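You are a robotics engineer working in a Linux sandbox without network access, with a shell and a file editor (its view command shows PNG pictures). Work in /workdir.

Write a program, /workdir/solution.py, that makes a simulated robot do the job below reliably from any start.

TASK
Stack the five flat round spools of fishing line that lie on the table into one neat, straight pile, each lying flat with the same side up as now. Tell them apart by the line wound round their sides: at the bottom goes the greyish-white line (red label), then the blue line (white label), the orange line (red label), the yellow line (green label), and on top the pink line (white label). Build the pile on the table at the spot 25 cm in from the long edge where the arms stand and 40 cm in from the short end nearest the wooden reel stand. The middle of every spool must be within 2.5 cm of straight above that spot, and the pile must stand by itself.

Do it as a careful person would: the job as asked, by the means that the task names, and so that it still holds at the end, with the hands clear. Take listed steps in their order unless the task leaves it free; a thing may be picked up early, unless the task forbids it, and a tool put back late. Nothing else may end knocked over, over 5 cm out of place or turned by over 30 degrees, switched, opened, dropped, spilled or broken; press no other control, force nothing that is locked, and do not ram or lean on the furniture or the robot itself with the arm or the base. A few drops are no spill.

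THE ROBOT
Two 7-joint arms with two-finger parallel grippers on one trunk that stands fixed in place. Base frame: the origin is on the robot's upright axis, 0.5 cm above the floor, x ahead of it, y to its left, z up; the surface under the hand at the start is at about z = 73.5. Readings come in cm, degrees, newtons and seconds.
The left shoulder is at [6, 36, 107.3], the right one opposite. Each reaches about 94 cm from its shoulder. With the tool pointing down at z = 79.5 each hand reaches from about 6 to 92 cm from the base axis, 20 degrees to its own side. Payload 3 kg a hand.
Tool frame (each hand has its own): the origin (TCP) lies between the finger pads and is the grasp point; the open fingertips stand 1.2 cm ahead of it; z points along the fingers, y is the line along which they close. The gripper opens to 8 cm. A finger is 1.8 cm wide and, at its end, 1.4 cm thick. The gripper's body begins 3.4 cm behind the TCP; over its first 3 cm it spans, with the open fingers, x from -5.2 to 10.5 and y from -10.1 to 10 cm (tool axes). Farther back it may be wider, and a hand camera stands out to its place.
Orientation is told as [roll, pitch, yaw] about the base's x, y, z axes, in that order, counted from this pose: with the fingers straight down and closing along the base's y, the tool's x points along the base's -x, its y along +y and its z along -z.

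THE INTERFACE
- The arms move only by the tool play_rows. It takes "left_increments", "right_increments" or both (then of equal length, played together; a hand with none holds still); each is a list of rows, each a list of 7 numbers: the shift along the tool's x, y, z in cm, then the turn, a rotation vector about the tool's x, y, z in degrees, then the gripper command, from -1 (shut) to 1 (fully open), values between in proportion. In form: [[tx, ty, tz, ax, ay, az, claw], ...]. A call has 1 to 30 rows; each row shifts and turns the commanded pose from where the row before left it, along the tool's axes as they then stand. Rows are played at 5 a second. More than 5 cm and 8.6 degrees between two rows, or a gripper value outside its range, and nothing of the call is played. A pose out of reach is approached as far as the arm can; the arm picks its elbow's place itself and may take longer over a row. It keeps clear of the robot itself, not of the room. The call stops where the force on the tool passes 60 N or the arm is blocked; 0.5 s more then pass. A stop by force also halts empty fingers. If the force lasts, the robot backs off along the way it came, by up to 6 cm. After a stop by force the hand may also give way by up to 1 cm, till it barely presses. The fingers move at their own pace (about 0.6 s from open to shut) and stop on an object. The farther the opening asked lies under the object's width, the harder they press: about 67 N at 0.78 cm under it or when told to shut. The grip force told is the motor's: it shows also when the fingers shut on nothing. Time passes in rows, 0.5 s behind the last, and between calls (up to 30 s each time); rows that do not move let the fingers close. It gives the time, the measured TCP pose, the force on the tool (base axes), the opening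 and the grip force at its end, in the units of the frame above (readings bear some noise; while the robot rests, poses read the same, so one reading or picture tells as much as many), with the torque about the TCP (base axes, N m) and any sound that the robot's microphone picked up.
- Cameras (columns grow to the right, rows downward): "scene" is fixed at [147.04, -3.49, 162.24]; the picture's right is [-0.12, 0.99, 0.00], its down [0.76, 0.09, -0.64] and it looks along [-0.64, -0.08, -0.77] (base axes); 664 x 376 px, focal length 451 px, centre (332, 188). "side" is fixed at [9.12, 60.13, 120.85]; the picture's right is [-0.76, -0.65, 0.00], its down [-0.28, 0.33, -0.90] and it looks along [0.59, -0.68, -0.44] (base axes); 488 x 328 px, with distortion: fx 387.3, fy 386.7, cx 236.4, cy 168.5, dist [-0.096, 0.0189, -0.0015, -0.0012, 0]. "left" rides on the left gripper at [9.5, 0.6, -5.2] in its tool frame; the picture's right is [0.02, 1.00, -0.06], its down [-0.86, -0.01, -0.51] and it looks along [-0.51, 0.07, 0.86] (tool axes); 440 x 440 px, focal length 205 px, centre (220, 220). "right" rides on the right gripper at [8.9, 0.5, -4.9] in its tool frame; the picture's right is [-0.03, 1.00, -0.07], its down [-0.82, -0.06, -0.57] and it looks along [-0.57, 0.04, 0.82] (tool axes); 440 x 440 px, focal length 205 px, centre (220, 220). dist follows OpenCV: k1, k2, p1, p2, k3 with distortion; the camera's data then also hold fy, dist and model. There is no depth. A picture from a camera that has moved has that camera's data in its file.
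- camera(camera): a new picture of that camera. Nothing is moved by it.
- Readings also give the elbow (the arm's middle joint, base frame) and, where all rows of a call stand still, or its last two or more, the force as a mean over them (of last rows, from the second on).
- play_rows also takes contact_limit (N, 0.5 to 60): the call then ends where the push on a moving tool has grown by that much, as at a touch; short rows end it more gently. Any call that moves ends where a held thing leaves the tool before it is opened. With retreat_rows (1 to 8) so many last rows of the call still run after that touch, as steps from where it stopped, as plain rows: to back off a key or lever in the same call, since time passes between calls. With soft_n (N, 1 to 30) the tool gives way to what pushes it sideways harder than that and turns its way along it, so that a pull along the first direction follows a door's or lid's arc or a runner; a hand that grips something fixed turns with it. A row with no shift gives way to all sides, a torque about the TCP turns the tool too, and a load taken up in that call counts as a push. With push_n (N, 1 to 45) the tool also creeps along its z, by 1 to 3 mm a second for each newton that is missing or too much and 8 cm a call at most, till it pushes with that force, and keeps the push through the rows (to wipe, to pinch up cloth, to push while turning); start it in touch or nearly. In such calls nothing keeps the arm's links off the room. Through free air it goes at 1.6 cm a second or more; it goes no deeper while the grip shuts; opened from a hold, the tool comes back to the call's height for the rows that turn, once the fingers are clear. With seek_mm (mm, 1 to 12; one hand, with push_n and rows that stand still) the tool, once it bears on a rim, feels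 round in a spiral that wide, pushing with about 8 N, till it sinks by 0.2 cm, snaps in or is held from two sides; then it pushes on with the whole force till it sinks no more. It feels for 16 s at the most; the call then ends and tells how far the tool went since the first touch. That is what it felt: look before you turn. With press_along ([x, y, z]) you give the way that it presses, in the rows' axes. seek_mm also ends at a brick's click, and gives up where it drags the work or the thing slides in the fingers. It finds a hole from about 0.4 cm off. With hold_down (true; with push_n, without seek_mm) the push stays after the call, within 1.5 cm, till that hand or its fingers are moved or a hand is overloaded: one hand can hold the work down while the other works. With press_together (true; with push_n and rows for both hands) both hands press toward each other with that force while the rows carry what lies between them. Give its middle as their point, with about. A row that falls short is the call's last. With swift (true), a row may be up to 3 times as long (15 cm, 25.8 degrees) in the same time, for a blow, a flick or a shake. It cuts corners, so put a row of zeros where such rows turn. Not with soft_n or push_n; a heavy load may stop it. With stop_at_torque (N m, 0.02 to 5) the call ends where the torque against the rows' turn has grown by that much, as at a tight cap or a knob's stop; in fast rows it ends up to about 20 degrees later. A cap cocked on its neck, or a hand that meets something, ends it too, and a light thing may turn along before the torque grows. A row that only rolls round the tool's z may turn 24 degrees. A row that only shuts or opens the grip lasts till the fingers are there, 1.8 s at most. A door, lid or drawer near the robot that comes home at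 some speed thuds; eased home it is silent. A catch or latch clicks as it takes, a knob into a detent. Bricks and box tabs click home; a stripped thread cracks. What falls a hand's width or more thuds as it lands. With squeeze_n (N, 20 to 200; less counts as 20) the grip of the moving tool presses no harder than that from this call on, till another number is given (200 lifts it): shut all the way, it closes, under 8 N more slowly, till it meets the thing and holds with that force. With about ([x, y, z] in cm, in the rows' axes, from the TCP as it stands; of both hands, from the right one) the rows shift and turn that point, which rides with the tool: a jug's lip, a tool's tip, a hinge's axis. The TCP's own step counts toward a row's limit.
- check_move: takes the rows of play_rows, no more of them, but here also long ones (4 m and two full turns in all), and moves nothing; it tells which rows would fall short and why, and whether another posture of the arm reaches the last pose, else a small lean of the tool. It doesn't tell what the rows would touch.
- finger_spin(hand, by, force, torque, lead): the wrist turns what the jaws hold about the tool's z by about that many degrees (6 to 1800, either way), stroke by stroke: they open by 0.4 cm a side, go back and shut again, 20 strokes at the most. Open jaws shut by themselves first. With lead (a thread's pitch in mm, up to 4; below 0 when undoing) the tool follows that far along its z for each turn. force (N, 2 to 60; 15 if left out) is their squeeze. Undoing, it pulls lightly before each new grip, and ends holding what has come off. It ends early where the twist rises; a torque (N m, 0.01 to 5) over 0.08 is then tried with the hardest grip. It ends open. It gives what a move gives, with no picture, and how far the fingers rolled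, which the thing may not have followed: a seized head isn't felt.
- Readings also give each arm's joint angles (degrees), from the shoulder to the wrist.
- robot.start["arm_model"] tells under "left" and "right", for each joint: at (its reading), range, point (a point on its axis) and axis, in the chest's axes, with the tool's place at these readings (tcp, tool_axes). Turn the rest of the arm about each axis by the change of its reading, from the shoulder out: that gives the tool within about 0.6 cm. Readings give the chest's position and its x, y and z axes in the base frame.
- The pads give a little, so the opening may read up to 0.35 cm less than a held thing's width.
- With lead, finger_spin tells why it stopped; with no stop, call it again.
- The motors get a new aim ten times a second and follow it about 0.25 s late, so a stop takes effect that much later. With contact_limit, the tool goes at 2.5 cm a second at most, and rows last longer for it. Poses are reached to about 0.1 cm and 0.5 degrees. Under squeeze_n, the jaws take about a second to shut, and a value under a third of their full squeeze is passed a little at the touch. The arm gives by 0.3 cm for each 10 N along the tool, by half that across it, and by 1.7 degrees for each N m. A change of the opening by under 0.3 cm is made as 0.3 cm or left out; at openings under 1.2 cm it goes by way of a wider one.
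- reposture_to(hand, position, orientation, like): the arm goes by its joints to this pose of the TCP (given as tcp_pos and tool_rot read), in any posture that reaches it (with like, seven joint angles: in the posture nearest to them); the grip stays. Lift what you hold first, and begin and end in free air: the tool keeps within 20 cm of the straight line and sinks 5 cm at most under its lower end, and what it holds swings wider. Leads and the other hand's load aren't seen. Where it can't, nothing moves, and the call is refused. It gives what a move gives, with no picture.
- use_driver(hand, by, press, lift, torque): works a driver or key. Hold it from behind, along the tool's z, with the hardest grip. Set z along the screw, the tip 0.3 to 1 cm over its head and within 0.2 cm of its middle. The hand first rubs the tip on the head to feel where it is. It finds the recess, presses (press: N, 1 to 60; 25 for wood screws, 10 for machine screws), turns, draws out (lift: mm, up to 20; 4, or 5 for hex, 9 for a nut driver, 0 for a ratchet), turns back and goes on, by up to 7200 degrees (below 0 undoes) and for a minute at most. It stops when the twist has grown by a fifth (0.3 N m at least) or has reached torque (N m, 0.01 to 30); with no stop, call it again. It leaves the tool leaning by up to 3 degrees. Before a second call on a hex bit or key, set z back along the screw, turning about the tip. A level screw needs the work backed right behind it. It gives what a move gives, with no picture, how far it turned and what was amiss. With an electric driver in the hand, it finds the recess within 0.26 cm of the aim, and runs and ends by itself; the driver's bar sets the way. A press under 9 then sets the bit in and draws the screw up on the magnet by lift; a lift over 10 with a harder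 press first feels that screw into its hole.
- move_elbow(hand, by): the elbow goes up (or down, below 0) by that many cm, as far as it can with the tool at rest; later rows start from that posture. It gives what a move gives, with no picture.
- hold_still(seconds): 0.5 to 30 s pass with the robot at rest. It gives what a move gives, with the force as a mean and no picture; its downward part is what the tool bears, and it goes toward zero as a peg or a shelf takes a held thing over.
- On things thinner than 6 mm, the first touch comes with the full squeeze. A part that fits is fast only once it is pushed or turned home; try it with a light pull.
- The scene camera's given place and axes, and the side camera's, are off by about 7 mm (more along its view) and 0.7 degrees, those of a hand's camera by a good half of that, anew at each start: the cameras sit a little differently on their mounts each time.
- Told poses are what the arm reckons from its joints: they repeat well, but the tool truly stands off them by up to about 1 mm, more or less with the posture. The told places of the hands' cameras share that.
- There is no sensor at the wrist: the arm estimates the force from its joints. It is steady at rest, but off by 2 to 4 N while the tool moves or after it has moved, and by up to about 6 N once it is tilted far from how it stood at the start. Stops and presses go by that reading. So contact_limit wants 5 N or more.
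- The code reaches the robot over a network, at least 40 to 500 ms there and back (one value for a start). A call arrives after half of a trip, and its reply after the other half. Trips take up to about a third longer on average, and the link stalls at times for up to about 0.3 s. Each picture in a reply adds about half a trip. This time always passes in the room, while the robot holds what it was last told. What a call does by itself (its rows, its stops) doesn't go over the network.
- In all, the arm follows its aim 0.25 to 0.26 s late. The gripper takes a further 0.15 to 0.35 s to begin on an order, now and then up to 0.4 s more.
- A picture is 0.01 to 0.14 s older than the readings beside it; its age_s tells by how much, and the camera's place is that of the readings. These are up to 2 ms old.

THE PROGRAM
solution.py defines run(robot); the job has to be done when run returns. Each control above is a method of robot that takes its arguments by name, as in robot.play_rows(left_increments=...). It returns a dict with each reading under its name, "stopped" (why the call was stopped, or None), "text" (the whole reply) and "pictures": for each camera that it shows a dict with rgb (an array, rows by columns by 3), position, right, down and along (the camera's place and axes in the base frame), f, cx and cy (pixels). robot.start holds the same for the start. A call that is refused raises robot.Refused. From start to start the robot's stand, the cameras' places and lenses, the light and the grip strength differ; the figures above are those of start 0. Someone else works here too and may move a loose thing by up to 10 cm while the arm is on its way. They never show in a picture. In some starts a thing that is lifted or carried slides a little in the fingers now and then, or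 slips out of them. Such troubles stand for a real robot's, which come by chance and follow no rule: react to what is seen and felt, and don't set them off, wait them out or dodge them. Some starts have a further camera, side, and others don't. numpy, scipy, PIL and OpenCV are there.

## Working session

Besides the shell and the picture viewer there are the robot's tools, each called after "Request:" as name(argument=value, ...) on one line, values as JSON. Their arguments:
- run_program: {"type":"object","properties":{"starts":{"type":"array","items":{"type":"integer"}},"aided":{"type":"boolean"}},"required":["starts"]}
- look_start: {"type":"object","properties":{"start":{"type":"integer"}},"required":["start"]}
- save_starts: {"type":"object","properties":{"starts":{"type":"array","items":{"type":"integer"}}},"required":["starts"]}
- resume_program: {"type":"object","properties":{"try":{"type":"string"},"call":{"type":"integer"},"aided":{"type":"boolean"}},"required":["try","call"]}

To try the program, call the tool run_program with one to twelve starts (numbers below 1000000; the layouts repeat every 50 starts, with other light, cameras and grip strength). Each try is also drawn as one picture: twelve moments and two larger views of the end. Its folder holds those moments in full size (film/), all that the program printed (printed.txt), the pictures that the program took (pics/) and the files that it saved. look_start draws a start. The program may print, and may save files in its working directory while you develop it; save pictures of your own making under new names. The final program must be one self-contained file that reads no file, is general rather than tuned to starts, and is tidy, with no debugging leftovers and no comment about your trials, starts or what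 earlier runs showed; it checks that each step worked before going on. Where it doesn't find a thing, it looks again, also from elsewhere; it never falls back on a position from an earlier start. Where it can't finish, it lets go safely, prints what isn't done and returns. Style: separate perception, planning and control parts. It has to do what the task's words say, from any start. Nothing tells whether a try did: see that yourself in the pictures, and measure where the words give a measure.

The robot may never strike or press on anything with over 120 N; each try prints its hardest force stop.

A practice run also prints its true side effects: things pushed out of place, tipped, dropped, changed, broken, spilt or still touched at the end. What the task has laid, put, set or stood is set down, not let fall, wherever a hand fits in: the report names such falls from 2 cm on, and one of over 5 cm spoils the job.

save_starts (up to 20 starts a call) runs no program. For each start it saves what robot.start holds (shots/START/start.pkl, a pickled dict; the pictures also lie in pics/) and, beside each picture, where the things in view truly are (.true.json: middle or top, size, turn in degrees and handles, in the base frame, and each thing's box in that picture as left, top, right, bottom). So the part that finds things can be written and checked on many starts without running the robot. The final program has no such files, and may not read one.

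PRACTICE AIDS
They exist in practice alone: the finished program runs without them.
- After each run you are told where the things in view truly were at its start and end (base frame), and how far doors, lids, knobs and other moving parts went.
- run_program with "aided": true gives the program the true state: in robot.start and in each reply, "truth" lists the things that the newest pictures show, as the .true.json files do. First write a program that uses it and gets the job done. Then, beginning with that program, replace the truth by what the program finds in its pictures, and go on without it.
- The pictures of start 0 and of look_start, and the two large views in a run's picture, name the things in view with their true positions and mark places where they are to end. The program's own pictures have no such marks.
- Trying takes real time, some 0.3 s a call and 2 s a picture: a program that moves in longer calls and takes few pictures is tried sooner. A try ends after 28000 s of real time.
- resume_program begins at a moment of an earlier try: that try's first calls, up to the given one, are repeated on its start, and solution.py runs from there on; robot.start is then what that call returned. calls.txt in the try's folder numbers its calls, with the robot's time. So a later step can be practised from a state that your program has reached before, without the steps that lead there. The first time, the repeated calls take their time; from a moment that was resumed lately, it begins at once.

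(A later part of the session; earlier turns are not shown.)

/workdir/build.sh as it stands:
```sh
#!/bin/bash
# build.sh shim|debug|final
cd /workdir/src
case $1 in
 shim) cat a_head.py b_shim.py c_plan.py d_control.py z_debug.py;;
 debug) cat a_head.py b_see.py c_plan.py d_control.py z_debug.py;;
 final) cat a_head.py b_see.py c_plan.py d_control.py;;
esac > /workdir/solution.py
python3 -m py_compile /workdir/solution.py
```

Request:
run_program(starts=[129,134,58,9], aided=true)

```text
start 129: the program ran to its end; ended at 4298 s after 1520 calls; force stops 2, the hardest at 72 N; side effects: none; picture: runs/030_start129/film.png
truly, at the start (base frame, cm): mono line spool middle [61.4, 15.6, 75.5], turned -74.0 degrees; right table end top [83.0, -1.3, 74.3], turned -88.0 degrees; mono line spool middle [61.8, 30.0, 75.5], turned -71.0 degrees; mono line spool middle [72.7, 19.9, 75.5], turned -83.0 degrees; braid line spool middle [60.2, -17.0, 75.5], turned -69.0 degrees; mono line spool middle [73.0, -18.0, 75.5], turned -87.0 degrees; take-up spool middle [73.4, 55.6, 82.7], turned -18.0 degrees; motor shaft middle [74.8, 60.0, 82.7], turned to -0.0 degrees (shut 0.0, open 360.0); tackle box latch middle [82.2, -20.5, 77.5], turned to -0.0 degrees (shut 0.0, open 80.0); lid middle [90.0, 16.0, 95.3], turned -109.0 degrees; line guide middle [82.1, 59.3, 84.5], slid to 0.0 (shut -5.0, open 3.6); small sinker middle [85.4, -12.4, 75.4], turned 6.0 degrees; water bottle middle [90.0, 16.0, 85.0], turned -109.0 degrees; big sinker middle [83.3, -0.7, 75.2], turned -91.0 degrees; big sinker middle [82.0, 3.1, 75.2], turned -85.0 degrees; small sinker middle [89.1, -12.4, 75.4], turned 0.0 degrees
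truly, at the end (base frame, cm): mono line spool middle [67.7, 0.8, 75.5], turned -104.0 degrees; right table end top [83.0, -1.3, 74.3], turned -88.0 degrees; mono line spool middle [66.8, 0.6, 77.9], turned 173.0 degrees; mono line spool middle [58.9, 15.3, 75.5], turned -54.0 degrees; braid line spool middle [75.1, 1.0, 77.9], turned 157.0 degrees; mono line spool middle [72.7, -24.4, 75.5], turned -80.0 degrees
truly, parts that move: motor shaft turns from 0 (shut) to 360 (open) degrees: -0 at the start, -0 to -0 on the way, -0 at the end; tackle box latch turns from 0 (shut) to 80 (open) degrees: -0 at the start, -0 to -0 on the way, 0 at the end; line guide slides from -50 (shut) to 36 (open) mm: 0 at the start, 0 to 0 on the way, 0 at the end; tackle box lid turns from 0 (shut) to 115 (open) degrees: -0 at the start, -0 to -0 on the way, -0 at the end; spool axle turns from 0 (shut) to 360 (open) degrees: 0 at the start, 0 to 0 on the way, 0 at the end; counter wheel turns from 0 (shut) to 360 (open) degrees: -0 at the start, -0 to -0 on the way, -0 at the end; shoe lock screw turns from 0 (shut) to 180 (open) degrees: 0 at the start, 0 to 0 on the way, 0 at the end; counter shoe slides from 0 (shut) to 40 (open) mm: 0 at the start, 0 to 0 on the way, 0 at the end
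gave up not on the pile: orange, yellow, pink (not every spool can be seen lying flat)
cycles 149 events 2Dset4 8Dlift4 22Dset3 55Eset4 71Eset3 74Dlift3 90Dset3 99Elift3 104Dset3 108Dlift4 113Eset4 124Dlift4 134Dset3 144Dset4 149Eset3

start 134: the program ran to its end; ended at 1589 s after 652 calls; force stops 1, the hardest at 80 N; side effects: line tipped; picture: runs/030_start134/film.png
truly, at the start (base frame, cm): mono line spool middle [63.1, 14.3, 75.6], turned -92.0 degrees; right table end top [83.7, -3.0, 74.4], turned -90.0 degrees; mono line spool middle [63.2, 29.0, 75.6], turned -108.0 degrees; mono line spool middle [75.0, 18.3, 75.6], turned -88.0 degrees; braid line spool middle [59.6, -20.4, 75.6], turned -78.0 degrees; mono line spool middle [73.1, -19.4, 75.6], turned -72.0 degrees; lid middle [63.0, 51.1, 95.4], turned -110.0 degrees; lid middle [80.7, 40.0, 89.5], turned 141.0 degrees; water bottle middle [63.0, 51.1, 85.0], turned -110.0 degrees; penetrating oil can middle [80.7, 40.0, 82.4], turned 141.0 degrees; tackle box latch middle [80.2, -21.1, 77.4], turned to -0.0 degrees (shut 0.0, open 80.0); small sinker middle [84.3, -13.9, 75.4], turned -1.0 degrees; take-up spool middle [76.6, 54.3, 82.8], turned -20.0 degrees; fishing float middle [82.9, -31.0, 76.2], turned -98.0 degrees; big sinker middle [83.0, 1.6, 75.2], turned -87.0 degrees; tackle box lid middle [88.8, -22.2, 78.5], turned to -0.0 degrees (shut 0.0, open 115.0)
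truly, at the end (base frame, cm): mono line spool middle [68.5, -0.7, 75.6], turned -129.0 degrees; right table end top [83.7, -3.0, 74.4], turned -90.0 degrees; mono line spool middle [68.3, -0.7, 78.0], turned -140.0 degrees; mono line spool middle [68.9, -1.0, 80.4], turned -35.0 degrees; braid line spool middle [74.9, -5.7, 78.8], turned 10.0 degrees; mono line spool middle [63.6, -21.2, 75.6], turned -72.0 degrees; lid middle [63.0, 51.1, 95.4], turned -110.0 degrees; lid middle [80.7, 40.0, 89.5], turned 141.0 degrees; tackle box latch middle [80.2, -21.1, 77.4], turned to -0.0 degrees (shut 0.0, open 80.0); penetrating oil can middle [80.7, 40.0, 82.4], turned 141.0 degrees; small sinker middle [84.3, -13.9, 75.4], turned -1.0 degrees
truly, parts that move: tackle box latch turns from 0 (shut) to 80 (open) degrees: -0 at the start, -0 to -0 on the way, -0 at the end; tackle box lid turns from 0 (shut) to 115 (open) degrees: -0 at the start, -0 to -0 on the way, -0 at the end; line guide slides from -50 (shut) to 36 (open) mm: 0 at the start, 0 to 0 on the way, 0 at the end; spool axle turns from 0 (shut) to 360 (open) degrees: 0 at the start, 0 to 0 on the way, 0 at the end; motor shaft turns from 0 (shut) to 360 (open) degrees: -0 at the start, -0 to -0 on the way, -0 at the end; counter wheel turns from 0 (shut) to 360 (open) degrees: -0 at the start, -0 to -0 on the way, -0 at the end; counter shoe slides from 0 (shut) to 40 (open) mm: 0 at the start, 0 to 0 on the way, 0 at the end
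gave up not on the pile: yellow, pink (there is no room to get at the yellow spool)
cycles 42 events 2Dset4 14Dset3 32Dset4 42Dset3

start 58: the program ran to its end; ended at 1565 s after 682 calls; force stops 1, the hardest at 66 N; side effects: none; picture: runs/030_start58/film.png
truly, at the start (base frame, cm): mono line spool middle [57.3, 18.7, 75.2], turned -91.0 degrees; right table end top [79.8, 3.4, 74.0], turned -83.0 degrees; mono line spool middle [56.7, 32.8, 75.2], turned -86.0 degrees; mono line spool middle [68.1, 23.8, 75.2], turned -83.0 degrees; braid line spool middle [58.7, -15.7, 75.2], turned -103.0 degrees; mono line spool middle [72.6, -13.7, 75.2], turned -80.0 degrees; lid middle [67.5, 44.3, 88.9], turned -78.0 degrees; penetrating oil can middle [67.5, 44.3, 81.9], turned -78.0 degrees; take-up spool middle [65.9, 59.4, 82.4], turned -13.0 degrees; tackle box latch middle [81.8, -16.0, 77.0], turned to -0.0 degrees (shut 0.0, open 80.0); big sinker middle [78.6, 7.9, 74.9], turned -80.0 degrees; line guide middle [74.3, 63.8, 84.2], slid to 0.0 (shut -5.0, open 3.6); small sinker middle [84.0, -7.8, 75.0], turned 13.0 degrees; big sinker middle [80.1, 4.1, 74.9], turned -86.0 degrees; fishing float middle [86.9, -24.9, 75.9], turned -83.0 degrees; tackle box lid middle [90.4, -14.8, 78.2], turned to -0.0 degrees (shut 0.0, open 115.0)
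truly, at the end (base frame, cm): mono line spool middle [66.3, -1.2, 75.2], turned -84.0 degrees; right table end top [79.8, 3.4, 74.0], turned -83.0 degrees; mono line spool middle [66.8, -0.8, 77.6], turned -68.0 degrees; mono line spool middle [67.9, -1.7, 80.0], turned -78.0 degrees; braid line spool middle [52.2, 2.3, 75.2], turned -98.0 degrees; mono line spool middle [72.6, -13.7, 75.2], turned -80.0 degrees; lid middle [67.5, 44.3, 88.9], turned -78.0 degrees
truly, parts that move: tackle box latch turns from 0 (shut) to 80 (open) degrees: -0 at the start, -0 to -0 on the way, -0 at the end; line guide slides from -50 (shut) to 36 (open) mm: 0 at the start, 0 to 0 on the way, 0 at the end; tackle box lid turns from 0 (shut) to 115 (open) degrees: -0 at the start, -0 to -0 on the way, -0 at the end; counter wheel turns from 0 (shut) to 360 (open) degrees: -0 at the start, -0 to -0 on the way, -0 at the end; spool axle turns from 0 (shut) to 360 (open) degrees: 0 at the start, 0 to 0 on the way, 0 at the end; reset button slides from 0 (shut) to 3 (open) mm: -0 at the start, -0 to -0 on the way, -0 at the end; motor shaft turns from 0 (shut) to 360 (open) degrees: -0 at the start, -0 to -0 on the way, -0 at the end; black reel bail turns from 0 (shut) to 150 (open) degrees: 0 at the start, 0 to 0 on the way, 0 at the end
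gave up not on the pile: greyish-white, blue, orange, yellow, pink (not every spool can be seen lying flat)
cycles 25 events 4Dset4 7Eset4 25Eset4

start 9: the program ran to its end; ended at 651 s after 352 calls; force stops 0; side effects: line was dropped, not set down; picture: runs/030_start9/film.png
truly, at the start (base frame, cm): mono line spool middle [63.5, 5.7, 74.9], turned -85.0 degrees; right table end top [82.5, -12.3, 73.8], turned -93.0 degrees; mono line spool middle [63.3, 19.3, 74.9], turned -94.0 degrees; mono line spool middle [74.9, 9.3, 74.9], turned -84.0 degrees; braid line spool middle [57.3, -25.8, 74.9], turned -112.0 degrees; mono line spool middle [70.6, -27.6, 74.9], turned -88.0 degrees; lid middle [52.3, -42.1, 94.7], turned 141.0 degrees; water bottle middle [52.3, -42.1, 84.4], turned 141.0 degrees; lid middle [78.6, 32.6, 89.1], turned 169.0 degrees; penetrating oil can middle [78.6, 32.6, 81.9], turned 169.0 degrees; tackle box latch middle [79.7, -32.5, 76.8], turned to -0.0 degrees (shut 0.0, open 80.0); fishing float middle [82.1, -42.7, 75.6], turned -100.0 degrees; take-up spool middle [78.0, 45.2, 82.1], turned -23.0 degrees; small sinker middle [84.1, -25.3, 74.8], turned -3.0 degrees; tackle box lid middle [88.5, -33.9, 78.0], turned to -0.0 degrees (shut 0.0, open 115.0); fishing float middle [87.1, -41.2, 75.6], turned -100.0 degrees
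truly, at the end (base frame, cm): mono line spool middle [69.3, -6.7, 74.9], turned -105.0 degrees; right table end top [82.5, -12.3, 73.8], turned -93.0 degrees; mono line spool middle [70.4, -4.4, 77.3], turned -109.0 degrees; mono line spool middle [90.1, 30.9, 74.9], turned -19.0 degrees; braid line spool middle [62.5, -14.5, 74.9], turned -173.0 degrees; mono line spool middle [70.6, -27.6, 74.9], turned -88.0 degrees; lid middle [52.3, -42.1, 94.7], turned 141.0 degrees; water bottle middle [52.3, -42.1, 84.4], turned 141.0 degrees
truly, parts that move: tackle box latch turns from 0 (shut) to 80 (open) degrees: -0 at the start, -0 to -0 on the way, -0 at the end; tackle box lid turns from 0 (shut) to 115 (open) degrees: -0 at the start, -0 to -0 on the way, -0 at the end; line guide slides from -50 (shut) to 36 (open) mm: 0 at the start, 0 to 0 on the way, 0 at the end; spool axle turns from 0 (shut) to 360 (open) degrees: 0 at the start, 0 to 0 on the way, 0 at the end; motor shaft turns from 0 (shut) to 360 (open) degrees: -0 at the start, -0 to -0 on the way, -0 at the end; counter wheel turns from 0 (shut) to 360 (open) degrees: -0 at the start, -0 to -0 on the way, -0 at the end; counter shoe slides from 0 (shut) to 40 (open) mm: 0 at the start, 0 to 0 on the way, 0 at the end; shoe lock screw turns from 0 (shut) to 180 (open) degrees: 0 at the start, 0 to 0 on the way, 0 at the end
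gave up not on the pile: pink (not every spool can be seen lying flat)
cycles 8 events 8Dset1
```

```bash
cd /workdir
cat > cyc.py <<'E'
import glob,numpy as np
np.set_printoptions(precision=2,suppress=True,linewidth=200)
R=[]
for p in sorted(glob.glob('runs/0[23][09]_*/cycles.txt')):
    for l in open(p):
        n,m,ev,a,b=l.strip().split(';'); a=np.array(eval(a)); b=np.array(eval(b))
        R.append((p.split('/')[1],int(n),m,ev,a,b))
if __name__=='__main__':
  for r in R:
    if r[3] in('touch','release','set'):
        a=r[4]; w=lambda x:(x+180)%360-180
        print(r[:4],'yaw',a[:,3],'rel',w(np.diff(a[:,3])),'off',a[3,:3]-a[2,:3],a[2,:2]-a[1,:2],'tilt',a[:,4])
E
python3 cyc.py; head -c 700 runs/030_start9/cycles.txt
```

```text
('029_start129', 10, 'A', 'release') yaw [-105.  -73.  -61.  -55.] rel [32. 12.  6.] off [-0.1 -0.4  3.1] [0.  0.2] tilt [0. 0. 0. 0.]
('029_start129', 30, 'A', 'release') yaw [-105.  -75.  -70.  -60.] rel [30.  5. 10.] off [ 0.6 -0.1  3.1] [-0.9  0. ] tilt [0. 0. 0. 1.]
('029_start129', 94, 'A', 'touch') yaw [-105.  -76.  160.  159.] rel [  29. -124.   -1.] off [-0.2  0.3  3.1] [-0.2  0.2] tilt [0. 0. 0. 0.]
('029_start129', 226, 'A', 'touch') yaw [-105.  -75.  125.  130.] rel [  30. -160.    5.] off [0.5 1.1 3.1] [-0.5 -0.9] tilt [0. 0. 0. 1.]
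('029_start129', 274, 'A', 'release') yaw [-105.  -75.  136.  134.] rel [  30. -149.   -2.] off [-0.1 -0.1  3.4] [-0.2  0.2] tilt [0. 0. 0. 4.]
('029_start129', 316, 'A', 'touch') yaw [-105.  -76.  -29.  -29.] rel [29. 47.  0.] off [0.1 0.  3.1] [-0.7  0.5] tilt [0. 0. 0. 0.]
('029_start129', 336, 'A', 'release') yaw [-105.  -75.   90.   91.] rel [ 30. 165.   1.] off [0.1 0.  3.1] [0. 0.] tilt [0. 0. 0. 0.]
('029_start129', 337, 'B', 'release') yaw [-105.  -75.   94.  104.] rel [ 30. 169.  10.] off [-4.1  0.3  2.6] [ 4.2 -0.3] tilt [0. 0. 0. 1.]
('029_start129', 344, 'A', 'touch') yaw [-105.  -75.  143.  155.] rel [  30. -142.   12.] off [0.5 0.3 3.1] [-0.5 -0.5] tilt [0. 0. 0. 0.]
('029_start129', 370, 'A', 'touch') yaw [-105.  -75.  139.  152.] rel [  30. -146.   13.] off [0.6 1.1 3. ] [-0.5 -1. ] tilt [0. 0. 0. 1.]
('029_start134', 11, 'B', 'release') yaw [-128. -131.  -97. -105.] rel [-3. 34. -8.] off [0.3 0.6 2.6] [ 0.3 -0.2] tilt [0. 0. 0. 0.]
('029_start58', 80, 'A', 'release') yaw [-112.  -67.  -82.  -87.] rel [ 45. -15.  -5.] off [0.1 0.1 3.1] [-0.1 -0.1] tilt [0. 0. 0. 0.]
('029_start58', 102, 'A', 'release') yaw [-113.  -70.  -89.  -85.] rel [ 43. -19.   4.] off [-2.1 -1.3  3.1] [2.1 0.9] tilt [0. 0. 0. 1.]
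('029_start58', 140, 'A', 'release') yaw [-114.  -71.  -93.  -98.] rel [ 43. -22.  -5.] off [ 0.1 -0.5  3.1] [0.  0.2] tilt [0. 0. 0. 1.]
('029_start9', 8, 'A', 'release') yaw [-103. -113. -113. -115.] rel [-10.   0.  -2.] off [0.2 0.1 3.1] [-0.2  0. ] tilt [0. 0. 0. 1.]
('029_start9', 128, 'A', 'release') yaw [-105. -116. -139. -136.] rel [-11. -23.   3.] off [-2.7 -2.1  2.9] [2.7 2.2] tilt [0. 0. 0. 6.]
('029_start9', 190, 'A', 'release') yaw [ -83. -104.   84.   76.] rel [ -21. -172.   -8.] off [ 0.3 -0.3  2.5] [-0.7 -0.3] tilt [0. 0. 0. 0.]
('029_start9', 194, 'A', 'touch') yaw [ -84. -105.   72.   60.] rel [-21. 177. -12.] off [0.5 0.6 3.1] [-0.6 -1. ] tilt [0. 0. 0. 1.]
('029_start9', 208, 'A', 'touch') yaw [ -85. -106.   69.   71.] rel [-21. 175.   2.] off [-1.6  1.3  2.9] [ 1.4 -1.7] tilt [0. 0. 0. 6.]
('029_start9', 214, 'A', 'touch') yaw [-83. -99. 140. 136.] rel [ -16. -121.   -4.] off [0.3 1.3 3.1] [-0.4 -1.1] tilt [0. 0. 0. 1.]
('030_start129', 2, 'D', 'set') yaw [-105.  -91.  -60.  -57.] rel [14. 31.  3.] off [0.1 0.  3.1] [-0.2  0. ] tilt [0. 0. 0. 1.]
('030_start129', 22, 'D', 'set') yaw [-105.  -91.  -73.  -77.] rel [14. 18. -4.] off [0.8 2.7 2.4] [-0.7 -2.6] tilt [0. 0. 0. 0.]
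('030_start129', 55, 'E', 'set') yaw [-105.  -91.  -78.  -71.] rel [14. 13.  7.] off [0.3 0.  2.4] [0.1 0.6] tilt [0. 0. 0. 0.]
('030_start129', 71, 'E', 'set') yaw [-105.  -91.  -79.  -91.] rel [ 14.  12. -12.] off [0.7 0.3 3.1] [-0.6 -0.1] tilt [0. 0. 0. 1.]
('030_start129', 90, 'D', 'set') yaw [-104.  -89. -165. -171.] rel [ 15. -76.  -6.] off [0.1 0.4 2.4] [-0.2 -0.1] tilt [0. 0. 0. 0.]
('030_start129', 104, 'D', 'set') yaw [-103.  171.  -17.  -21.] rel [-86. 172.  -4.] off [-0.1  0.2  3. ] [0.1 0.1] tilt [0. 0. 0. 2.]
('030_start129', 113, 'E', 'set') yaw [-104.  171.  117.  125.] rel [-85. -54.   8.] off [-0.4  1.9  2.4] [ 1.2 -2.3] tilt [0. 0. 0. 0.]
('030_start129', 134, 'D', 'set') yaw [-104.  173.  175.  162.] rel [-83.   2. -13.] off [0.3 2.7 2.4] [ 0.6 -3. ] tilt [0. 0. 0. 0.]
('030_start129', 144, 'D', 'set') yaw [-104.  171.  165.  164.] rel [-85.  -6.  -1.] off [0.  0.  3.1] [ 0.5 -0.4] tilt [0. 0. 0. 1.]
('030_start129', 149, 'E', 'set') yaw [-104.  171.  159.  156.] rel [-85. -12.  -3.] off [-0.6 -0.1  2.4] [ 1.3 -0.2] tilt [0. 0. 0. 0.]
('030_start134', 2, 'D', 'set') yaw [-129. -142. -107. -104.] rel [-13.  35.   3.] off [0. 0. 3.] [-0.2 -0.2] tilt [0. 0. 0. 1.]
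('030_start134', 14, 'D', 'set') yaw [-129. -141.  -85.  -84.] rel [-12.  56.   1.] off [ 0.2 -0.4  2.4] [-0.1  0.2] tilt [0. 0. 0. 0.]
('030_start134', 32, 'D', 'set') yaw [-129. -140.  -41.  -38.] rel [-11.  99.   3.] off [0.  0.1 2.4] [0.4 0. ] tilt [0. 0. 0. 0.]
('030_start134', 42, 'D', 'set') yaw [-129. -141.  -36.  -26.] rel [-12. 105.  10.] off [-0.2  0.5  3. ] [ 0.7 -0.6] tilt [0. 0. 0. 1.]
('030_start58', 4, 'D', 'set') yaw [-99. -85. -66. -68.] rel [14. 19. -2.] off [ 0.  -0.1  2.4] [0.1 0.1] tilt [0. 0. 0. 0.]
('030_start58', 7, 'E', 'set') yaw [-113.  -93.  -99.  -87.] rel [20. -6. 12.] off [ 0.2 -0.1  2.4] [-0.2  0.1] tilt [0. 0. 0. 0.]
('030_start58', 25, 'E', 'set') yaw [-112.  -92.  -97.  -91.] rel [20. -5.  6.] off [ 0.5 -0.8  2.4] [-0.4  0.2] tilt [0. 0. 0. 0.]
('030_start9', 8, 'D', 'set') yaw [-108. -115.  -94.  -85.] rel [-7. 21.  9.] off [ 0.1 -0.4  2.4] [-0.1  0.2] tilt [0. 0. 0. 0.]
1;E;None;[[67.7, -9.4, 74.9, -108.0, 0.0], [67.6, -9.4, 77.3, -115.0, 0.0], [67.5, -9.2, 79.7, -94.0, 0.0], [67.5, -9.4, 82.7, -108.0, 1.0]];[[67.7, -9.4, 74.9, -108.0, 0.0], [67.6, -9.4, 77.3, -115.0, 0.0], [67.5, -9.2, 79.7, -94.0, 0.0], [67.3, -9.3, 82.1, -106.0, 0.0]]
2;D;None;[[67.7, -9.4, 74.9, -108.0, 0.0], [67.6, -9.4, 77.3, -115.0, 0.0], [67.5, -9.2, 79.7, -94.0, 0.0], [67.4, -9.4, 82.7, -90.0, 2.0]];[[67.7, -9.4, 74.9, -108.0, 0.0], [67.6, -9.4, 77.3, -115.0, 0.0], [67.5, -9.2, 79.7, -94.0, 0.0], [67.4, -9.5, 82.1, -91.0, 0.0]]
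3;E;None;[[67.7, -9.4, 74.9, -108.0, 0.0], [67.6, -9.4, 77.3, -115.0, 0.0], [67.5, -9.2, 79.7, -94.0, 0.0], [67.4, -9.4, 82.1, -94.0, 0.0]];[[67.7, -9.4, 74
```

```bash
cd /workdir && ls -ld --time-style=full-iso runs/02[5-9]_* runs/030_* | awk '{print $6,$7,$9}' | cut -c1-19,30- ; ls -l --time-style=full-iso runs/030_start129 runs/030_start9 | cut -c20-; python3 - <<'E'
from cyc import *
for r in R:
    if r[0]=='030_start129' and 9<=r[1]<=23:
        a,b=r[4],r[5]; print(r[1:4],a[2],a[3],'|',b[2],b[-1])
E
```

```text
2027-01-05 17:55:57 runs/025_start115
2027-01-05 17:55:25 runs/025_start117
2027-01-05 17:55:25 runs/025_start118
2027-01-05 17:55:39 runs/025_start119
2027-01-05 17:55:27 runs/025_start120
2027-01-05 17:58:15 runs/025_start122
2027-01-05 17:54:22 runs/025_start123
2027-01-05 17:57:03 runs/025_start124
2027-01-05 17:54:33 runs/025_start125
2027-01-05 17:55:53 runs/025_start128
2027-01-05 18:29:19 runs/026_start122
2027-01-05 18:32:52 runs/026_start129
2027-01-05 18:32:22 runs/026_start130
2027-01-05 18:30:35 runs/026_start131
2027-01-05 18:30:06 runs/026_start132
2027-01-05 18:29:43 runs/026_start133
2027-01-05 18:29:12 runs/026_start134
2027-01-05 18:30:37 runs/026_start135
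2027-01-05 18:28:20 runs/026_start136
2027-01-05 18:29:51 runs/026_start137
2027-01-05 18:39:54 runs/027_start129
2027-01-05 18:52:27 runs/028_start129
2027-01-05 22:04:50 runs/029_start129
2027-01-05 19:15:40 runs/029_start134
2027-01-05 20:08:23 runs/029_start58
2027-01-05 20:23:29 runs/029_start9
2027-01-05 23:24:29 runs/030_start129
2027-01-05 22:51:28 runs/030_start134
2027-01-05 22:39:23 runs/030_start58
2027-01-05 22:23:43 runs/030_start9


agent    34031 1970-01-01 00:00:00.000000000 +0000 calls.txt
agent    38905 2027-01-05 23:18:20.219397838 +0000 cycles.txt
agent     4096 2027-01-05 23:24:29.342305600 +0000 film
agent  1381961 1970-01-01 00:00:00.000000000 +0000 film.png
agent   200955 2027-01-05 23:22:52.086302046 +0000 log.txt
agent    28672 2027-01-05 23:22:50.956648201 +0000 pics
agent      235 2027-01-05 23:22:52.086302046 +0000 printed.txt
agent 92215633 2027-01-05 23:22:52.122302047 +0000 rec.pkl
agent    54097 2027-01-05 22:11:15.362372828 +0000 solution.py



agent     7106 1970-01-01 00:00:00.000000000 +0000 calls.txt
agent     2073 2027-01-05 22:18:59.622246856 +0000 cycles.txt
agent     4096 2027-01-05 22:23:43.890172362 +0000 film
agent  1510980 1970-01-01 00:00:00.000000000 +0000 film.png
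agent    33925 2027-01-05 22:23:25.822171702 +0000 log.txt
agent    12288 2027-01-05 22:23:24.446807152 +0000 pics
agent       94 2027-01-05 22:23:25.822171702 +0000 printed.txt
agent 45739987 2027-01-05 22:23:25.842171702 +0000 rec.pkl
agent    54097 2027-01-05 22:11:17.763494325 +0000 solution.py
(9, 'E', 'None') [ 67.2  -2.4  80.3 -74.    0. ] [ 68.1   0.1  82.7 -62.    0. ] | [ 67.2  -2.4  80.3 -74.    0. ] [ 68.    0.   82.7 -62.    0. ]
(10, 'D', 'None') [ 67.2  -2.4  80.3 -74.    0. ] [ 68.    0.1  82.7 -63.    0. ] | [ 67.2  -2.4  80.3 -74.    0. ] [ 68.1   0.1  82.7 -62.    0. ]
(11, 'E', 'None') [ 67.2  -2.3  80.3 -73.    0. ] [ 67.8   0.4  83.4 -81.    0. ] | [ 67.2  -2.3  80.3 -73.    0. ] [ 67.6   0.4  82.7 -82.    0. ]
(12, 'D', 'None') [ 67.2  -2.3  80.3 -73.    0. ] [ 67.8   0.3  83.4 -60.    1. ] | [ 67.2  -2.3  80.3 -73.    0. ] [ 67.9   0.3  82.7 -61.    0. ]
(13, 'E', 'None') [ 67.2  -2.3  80.3 -73.    0. ] [ 68.1   0.3  83.4 -77.    1. ] | [ 67.2  -2.3  80.3 -73.    0. ] [ 68.    0.3  82.7 -76.    0. ]
(14, 'D', 'None') [ 67.2  -2.3  80.3 -73.    0. ] [ 68.1   0.4  83.4 -82.    0. ] | [ 67.2  -2.3  80.3 -73.    0. ] [ 68.1   0.3  82.7 -80.    0. ]
(15, 'E', 'None') [ 67.2  -2.3  80.3 -73.    0. ] [ 68.1   0.2  83.4 -69.    1. ] | [ 67.2  -2.3  80.3 -73.    0. ] [ 68.1   0.2  82.7 -69.    0. ]
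(16, 'D', 'None') [ 67.2  -2.3  80.3 -73.    0. ] [ 68.1   0.2  83.5 -67.    1. ] | [ 67.2  -2.3  80.3 -73.    0. ] [ 68.1   0.1  82.7 -67.    0. ]
(17, 'E', 'None') [ 67.2  -2.3  80.3 -73.    0. ] [ 68.    0.2  83.5 -65.    1. ] | [ 67.2  -2.3  80.3 -73.    0. ] [ 68.    0.2  82.7 -65.    0. ]
(18, 'D', 'None') [ 67.2  -2.3  80.3 -73.    0. ] [ 68.    0.2  82.7 -65.    0. ] | [ 67.2  -2.3  80.3 -73.    0. ] [ 68.    0.2  82.7 -65.    0. ]
(19, 'E', 'None') [ 67.2  -2.3  80.3 -73.    0. ] [ 68.    0.3  83.4 -62.    1. ] | [ 67.2  -2.3  80.3 -73.    0. ] [ 67.8   0.3  82.7 -63.    0. ]
(20, 'D', 'None') [ 67.2  -2.3  80.3 -73.    0. ] [ 67.9   0.2  83.4 -76.    1. ] | [ 67.2  -2.3  80.3 -73.    0. ] [ 67.9   0.2  82.7 -77.    0. ]
(21, 'E', 'None') [ 67.2  -2.3  80.3 -73.    0. ] [ 67.9   0.2  82.7 -77.    0. ] | [ 67.2  -2.3  80.3 -73.    0. ] [ 68.    0.2  82.7 -77.    0. ]
(22, 'D', 'set') [ 67.2  -2.3  80.3 -73.    0. ] [ 68.    0.4  82.7 -77.    0. ] | [ 67.3  -3.2  80.3 -73.    0. ] [ 67.3  -3.2  80.3 -73.    0. ]
(23, 'E', 'None') [ 67.9   0.2  80.3 -74.    0. ] [ 67.9   0.4  83.4 -62.    1. ] | [ 67.9   0.2  80.3 -74.    0. ] [ 67.6   0.4  82.7 -62.    0. ]
```

```bash
cd /workdir && ./build.sh final && awk 'length>110' solution.py | wc -l
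```

```text
0
```

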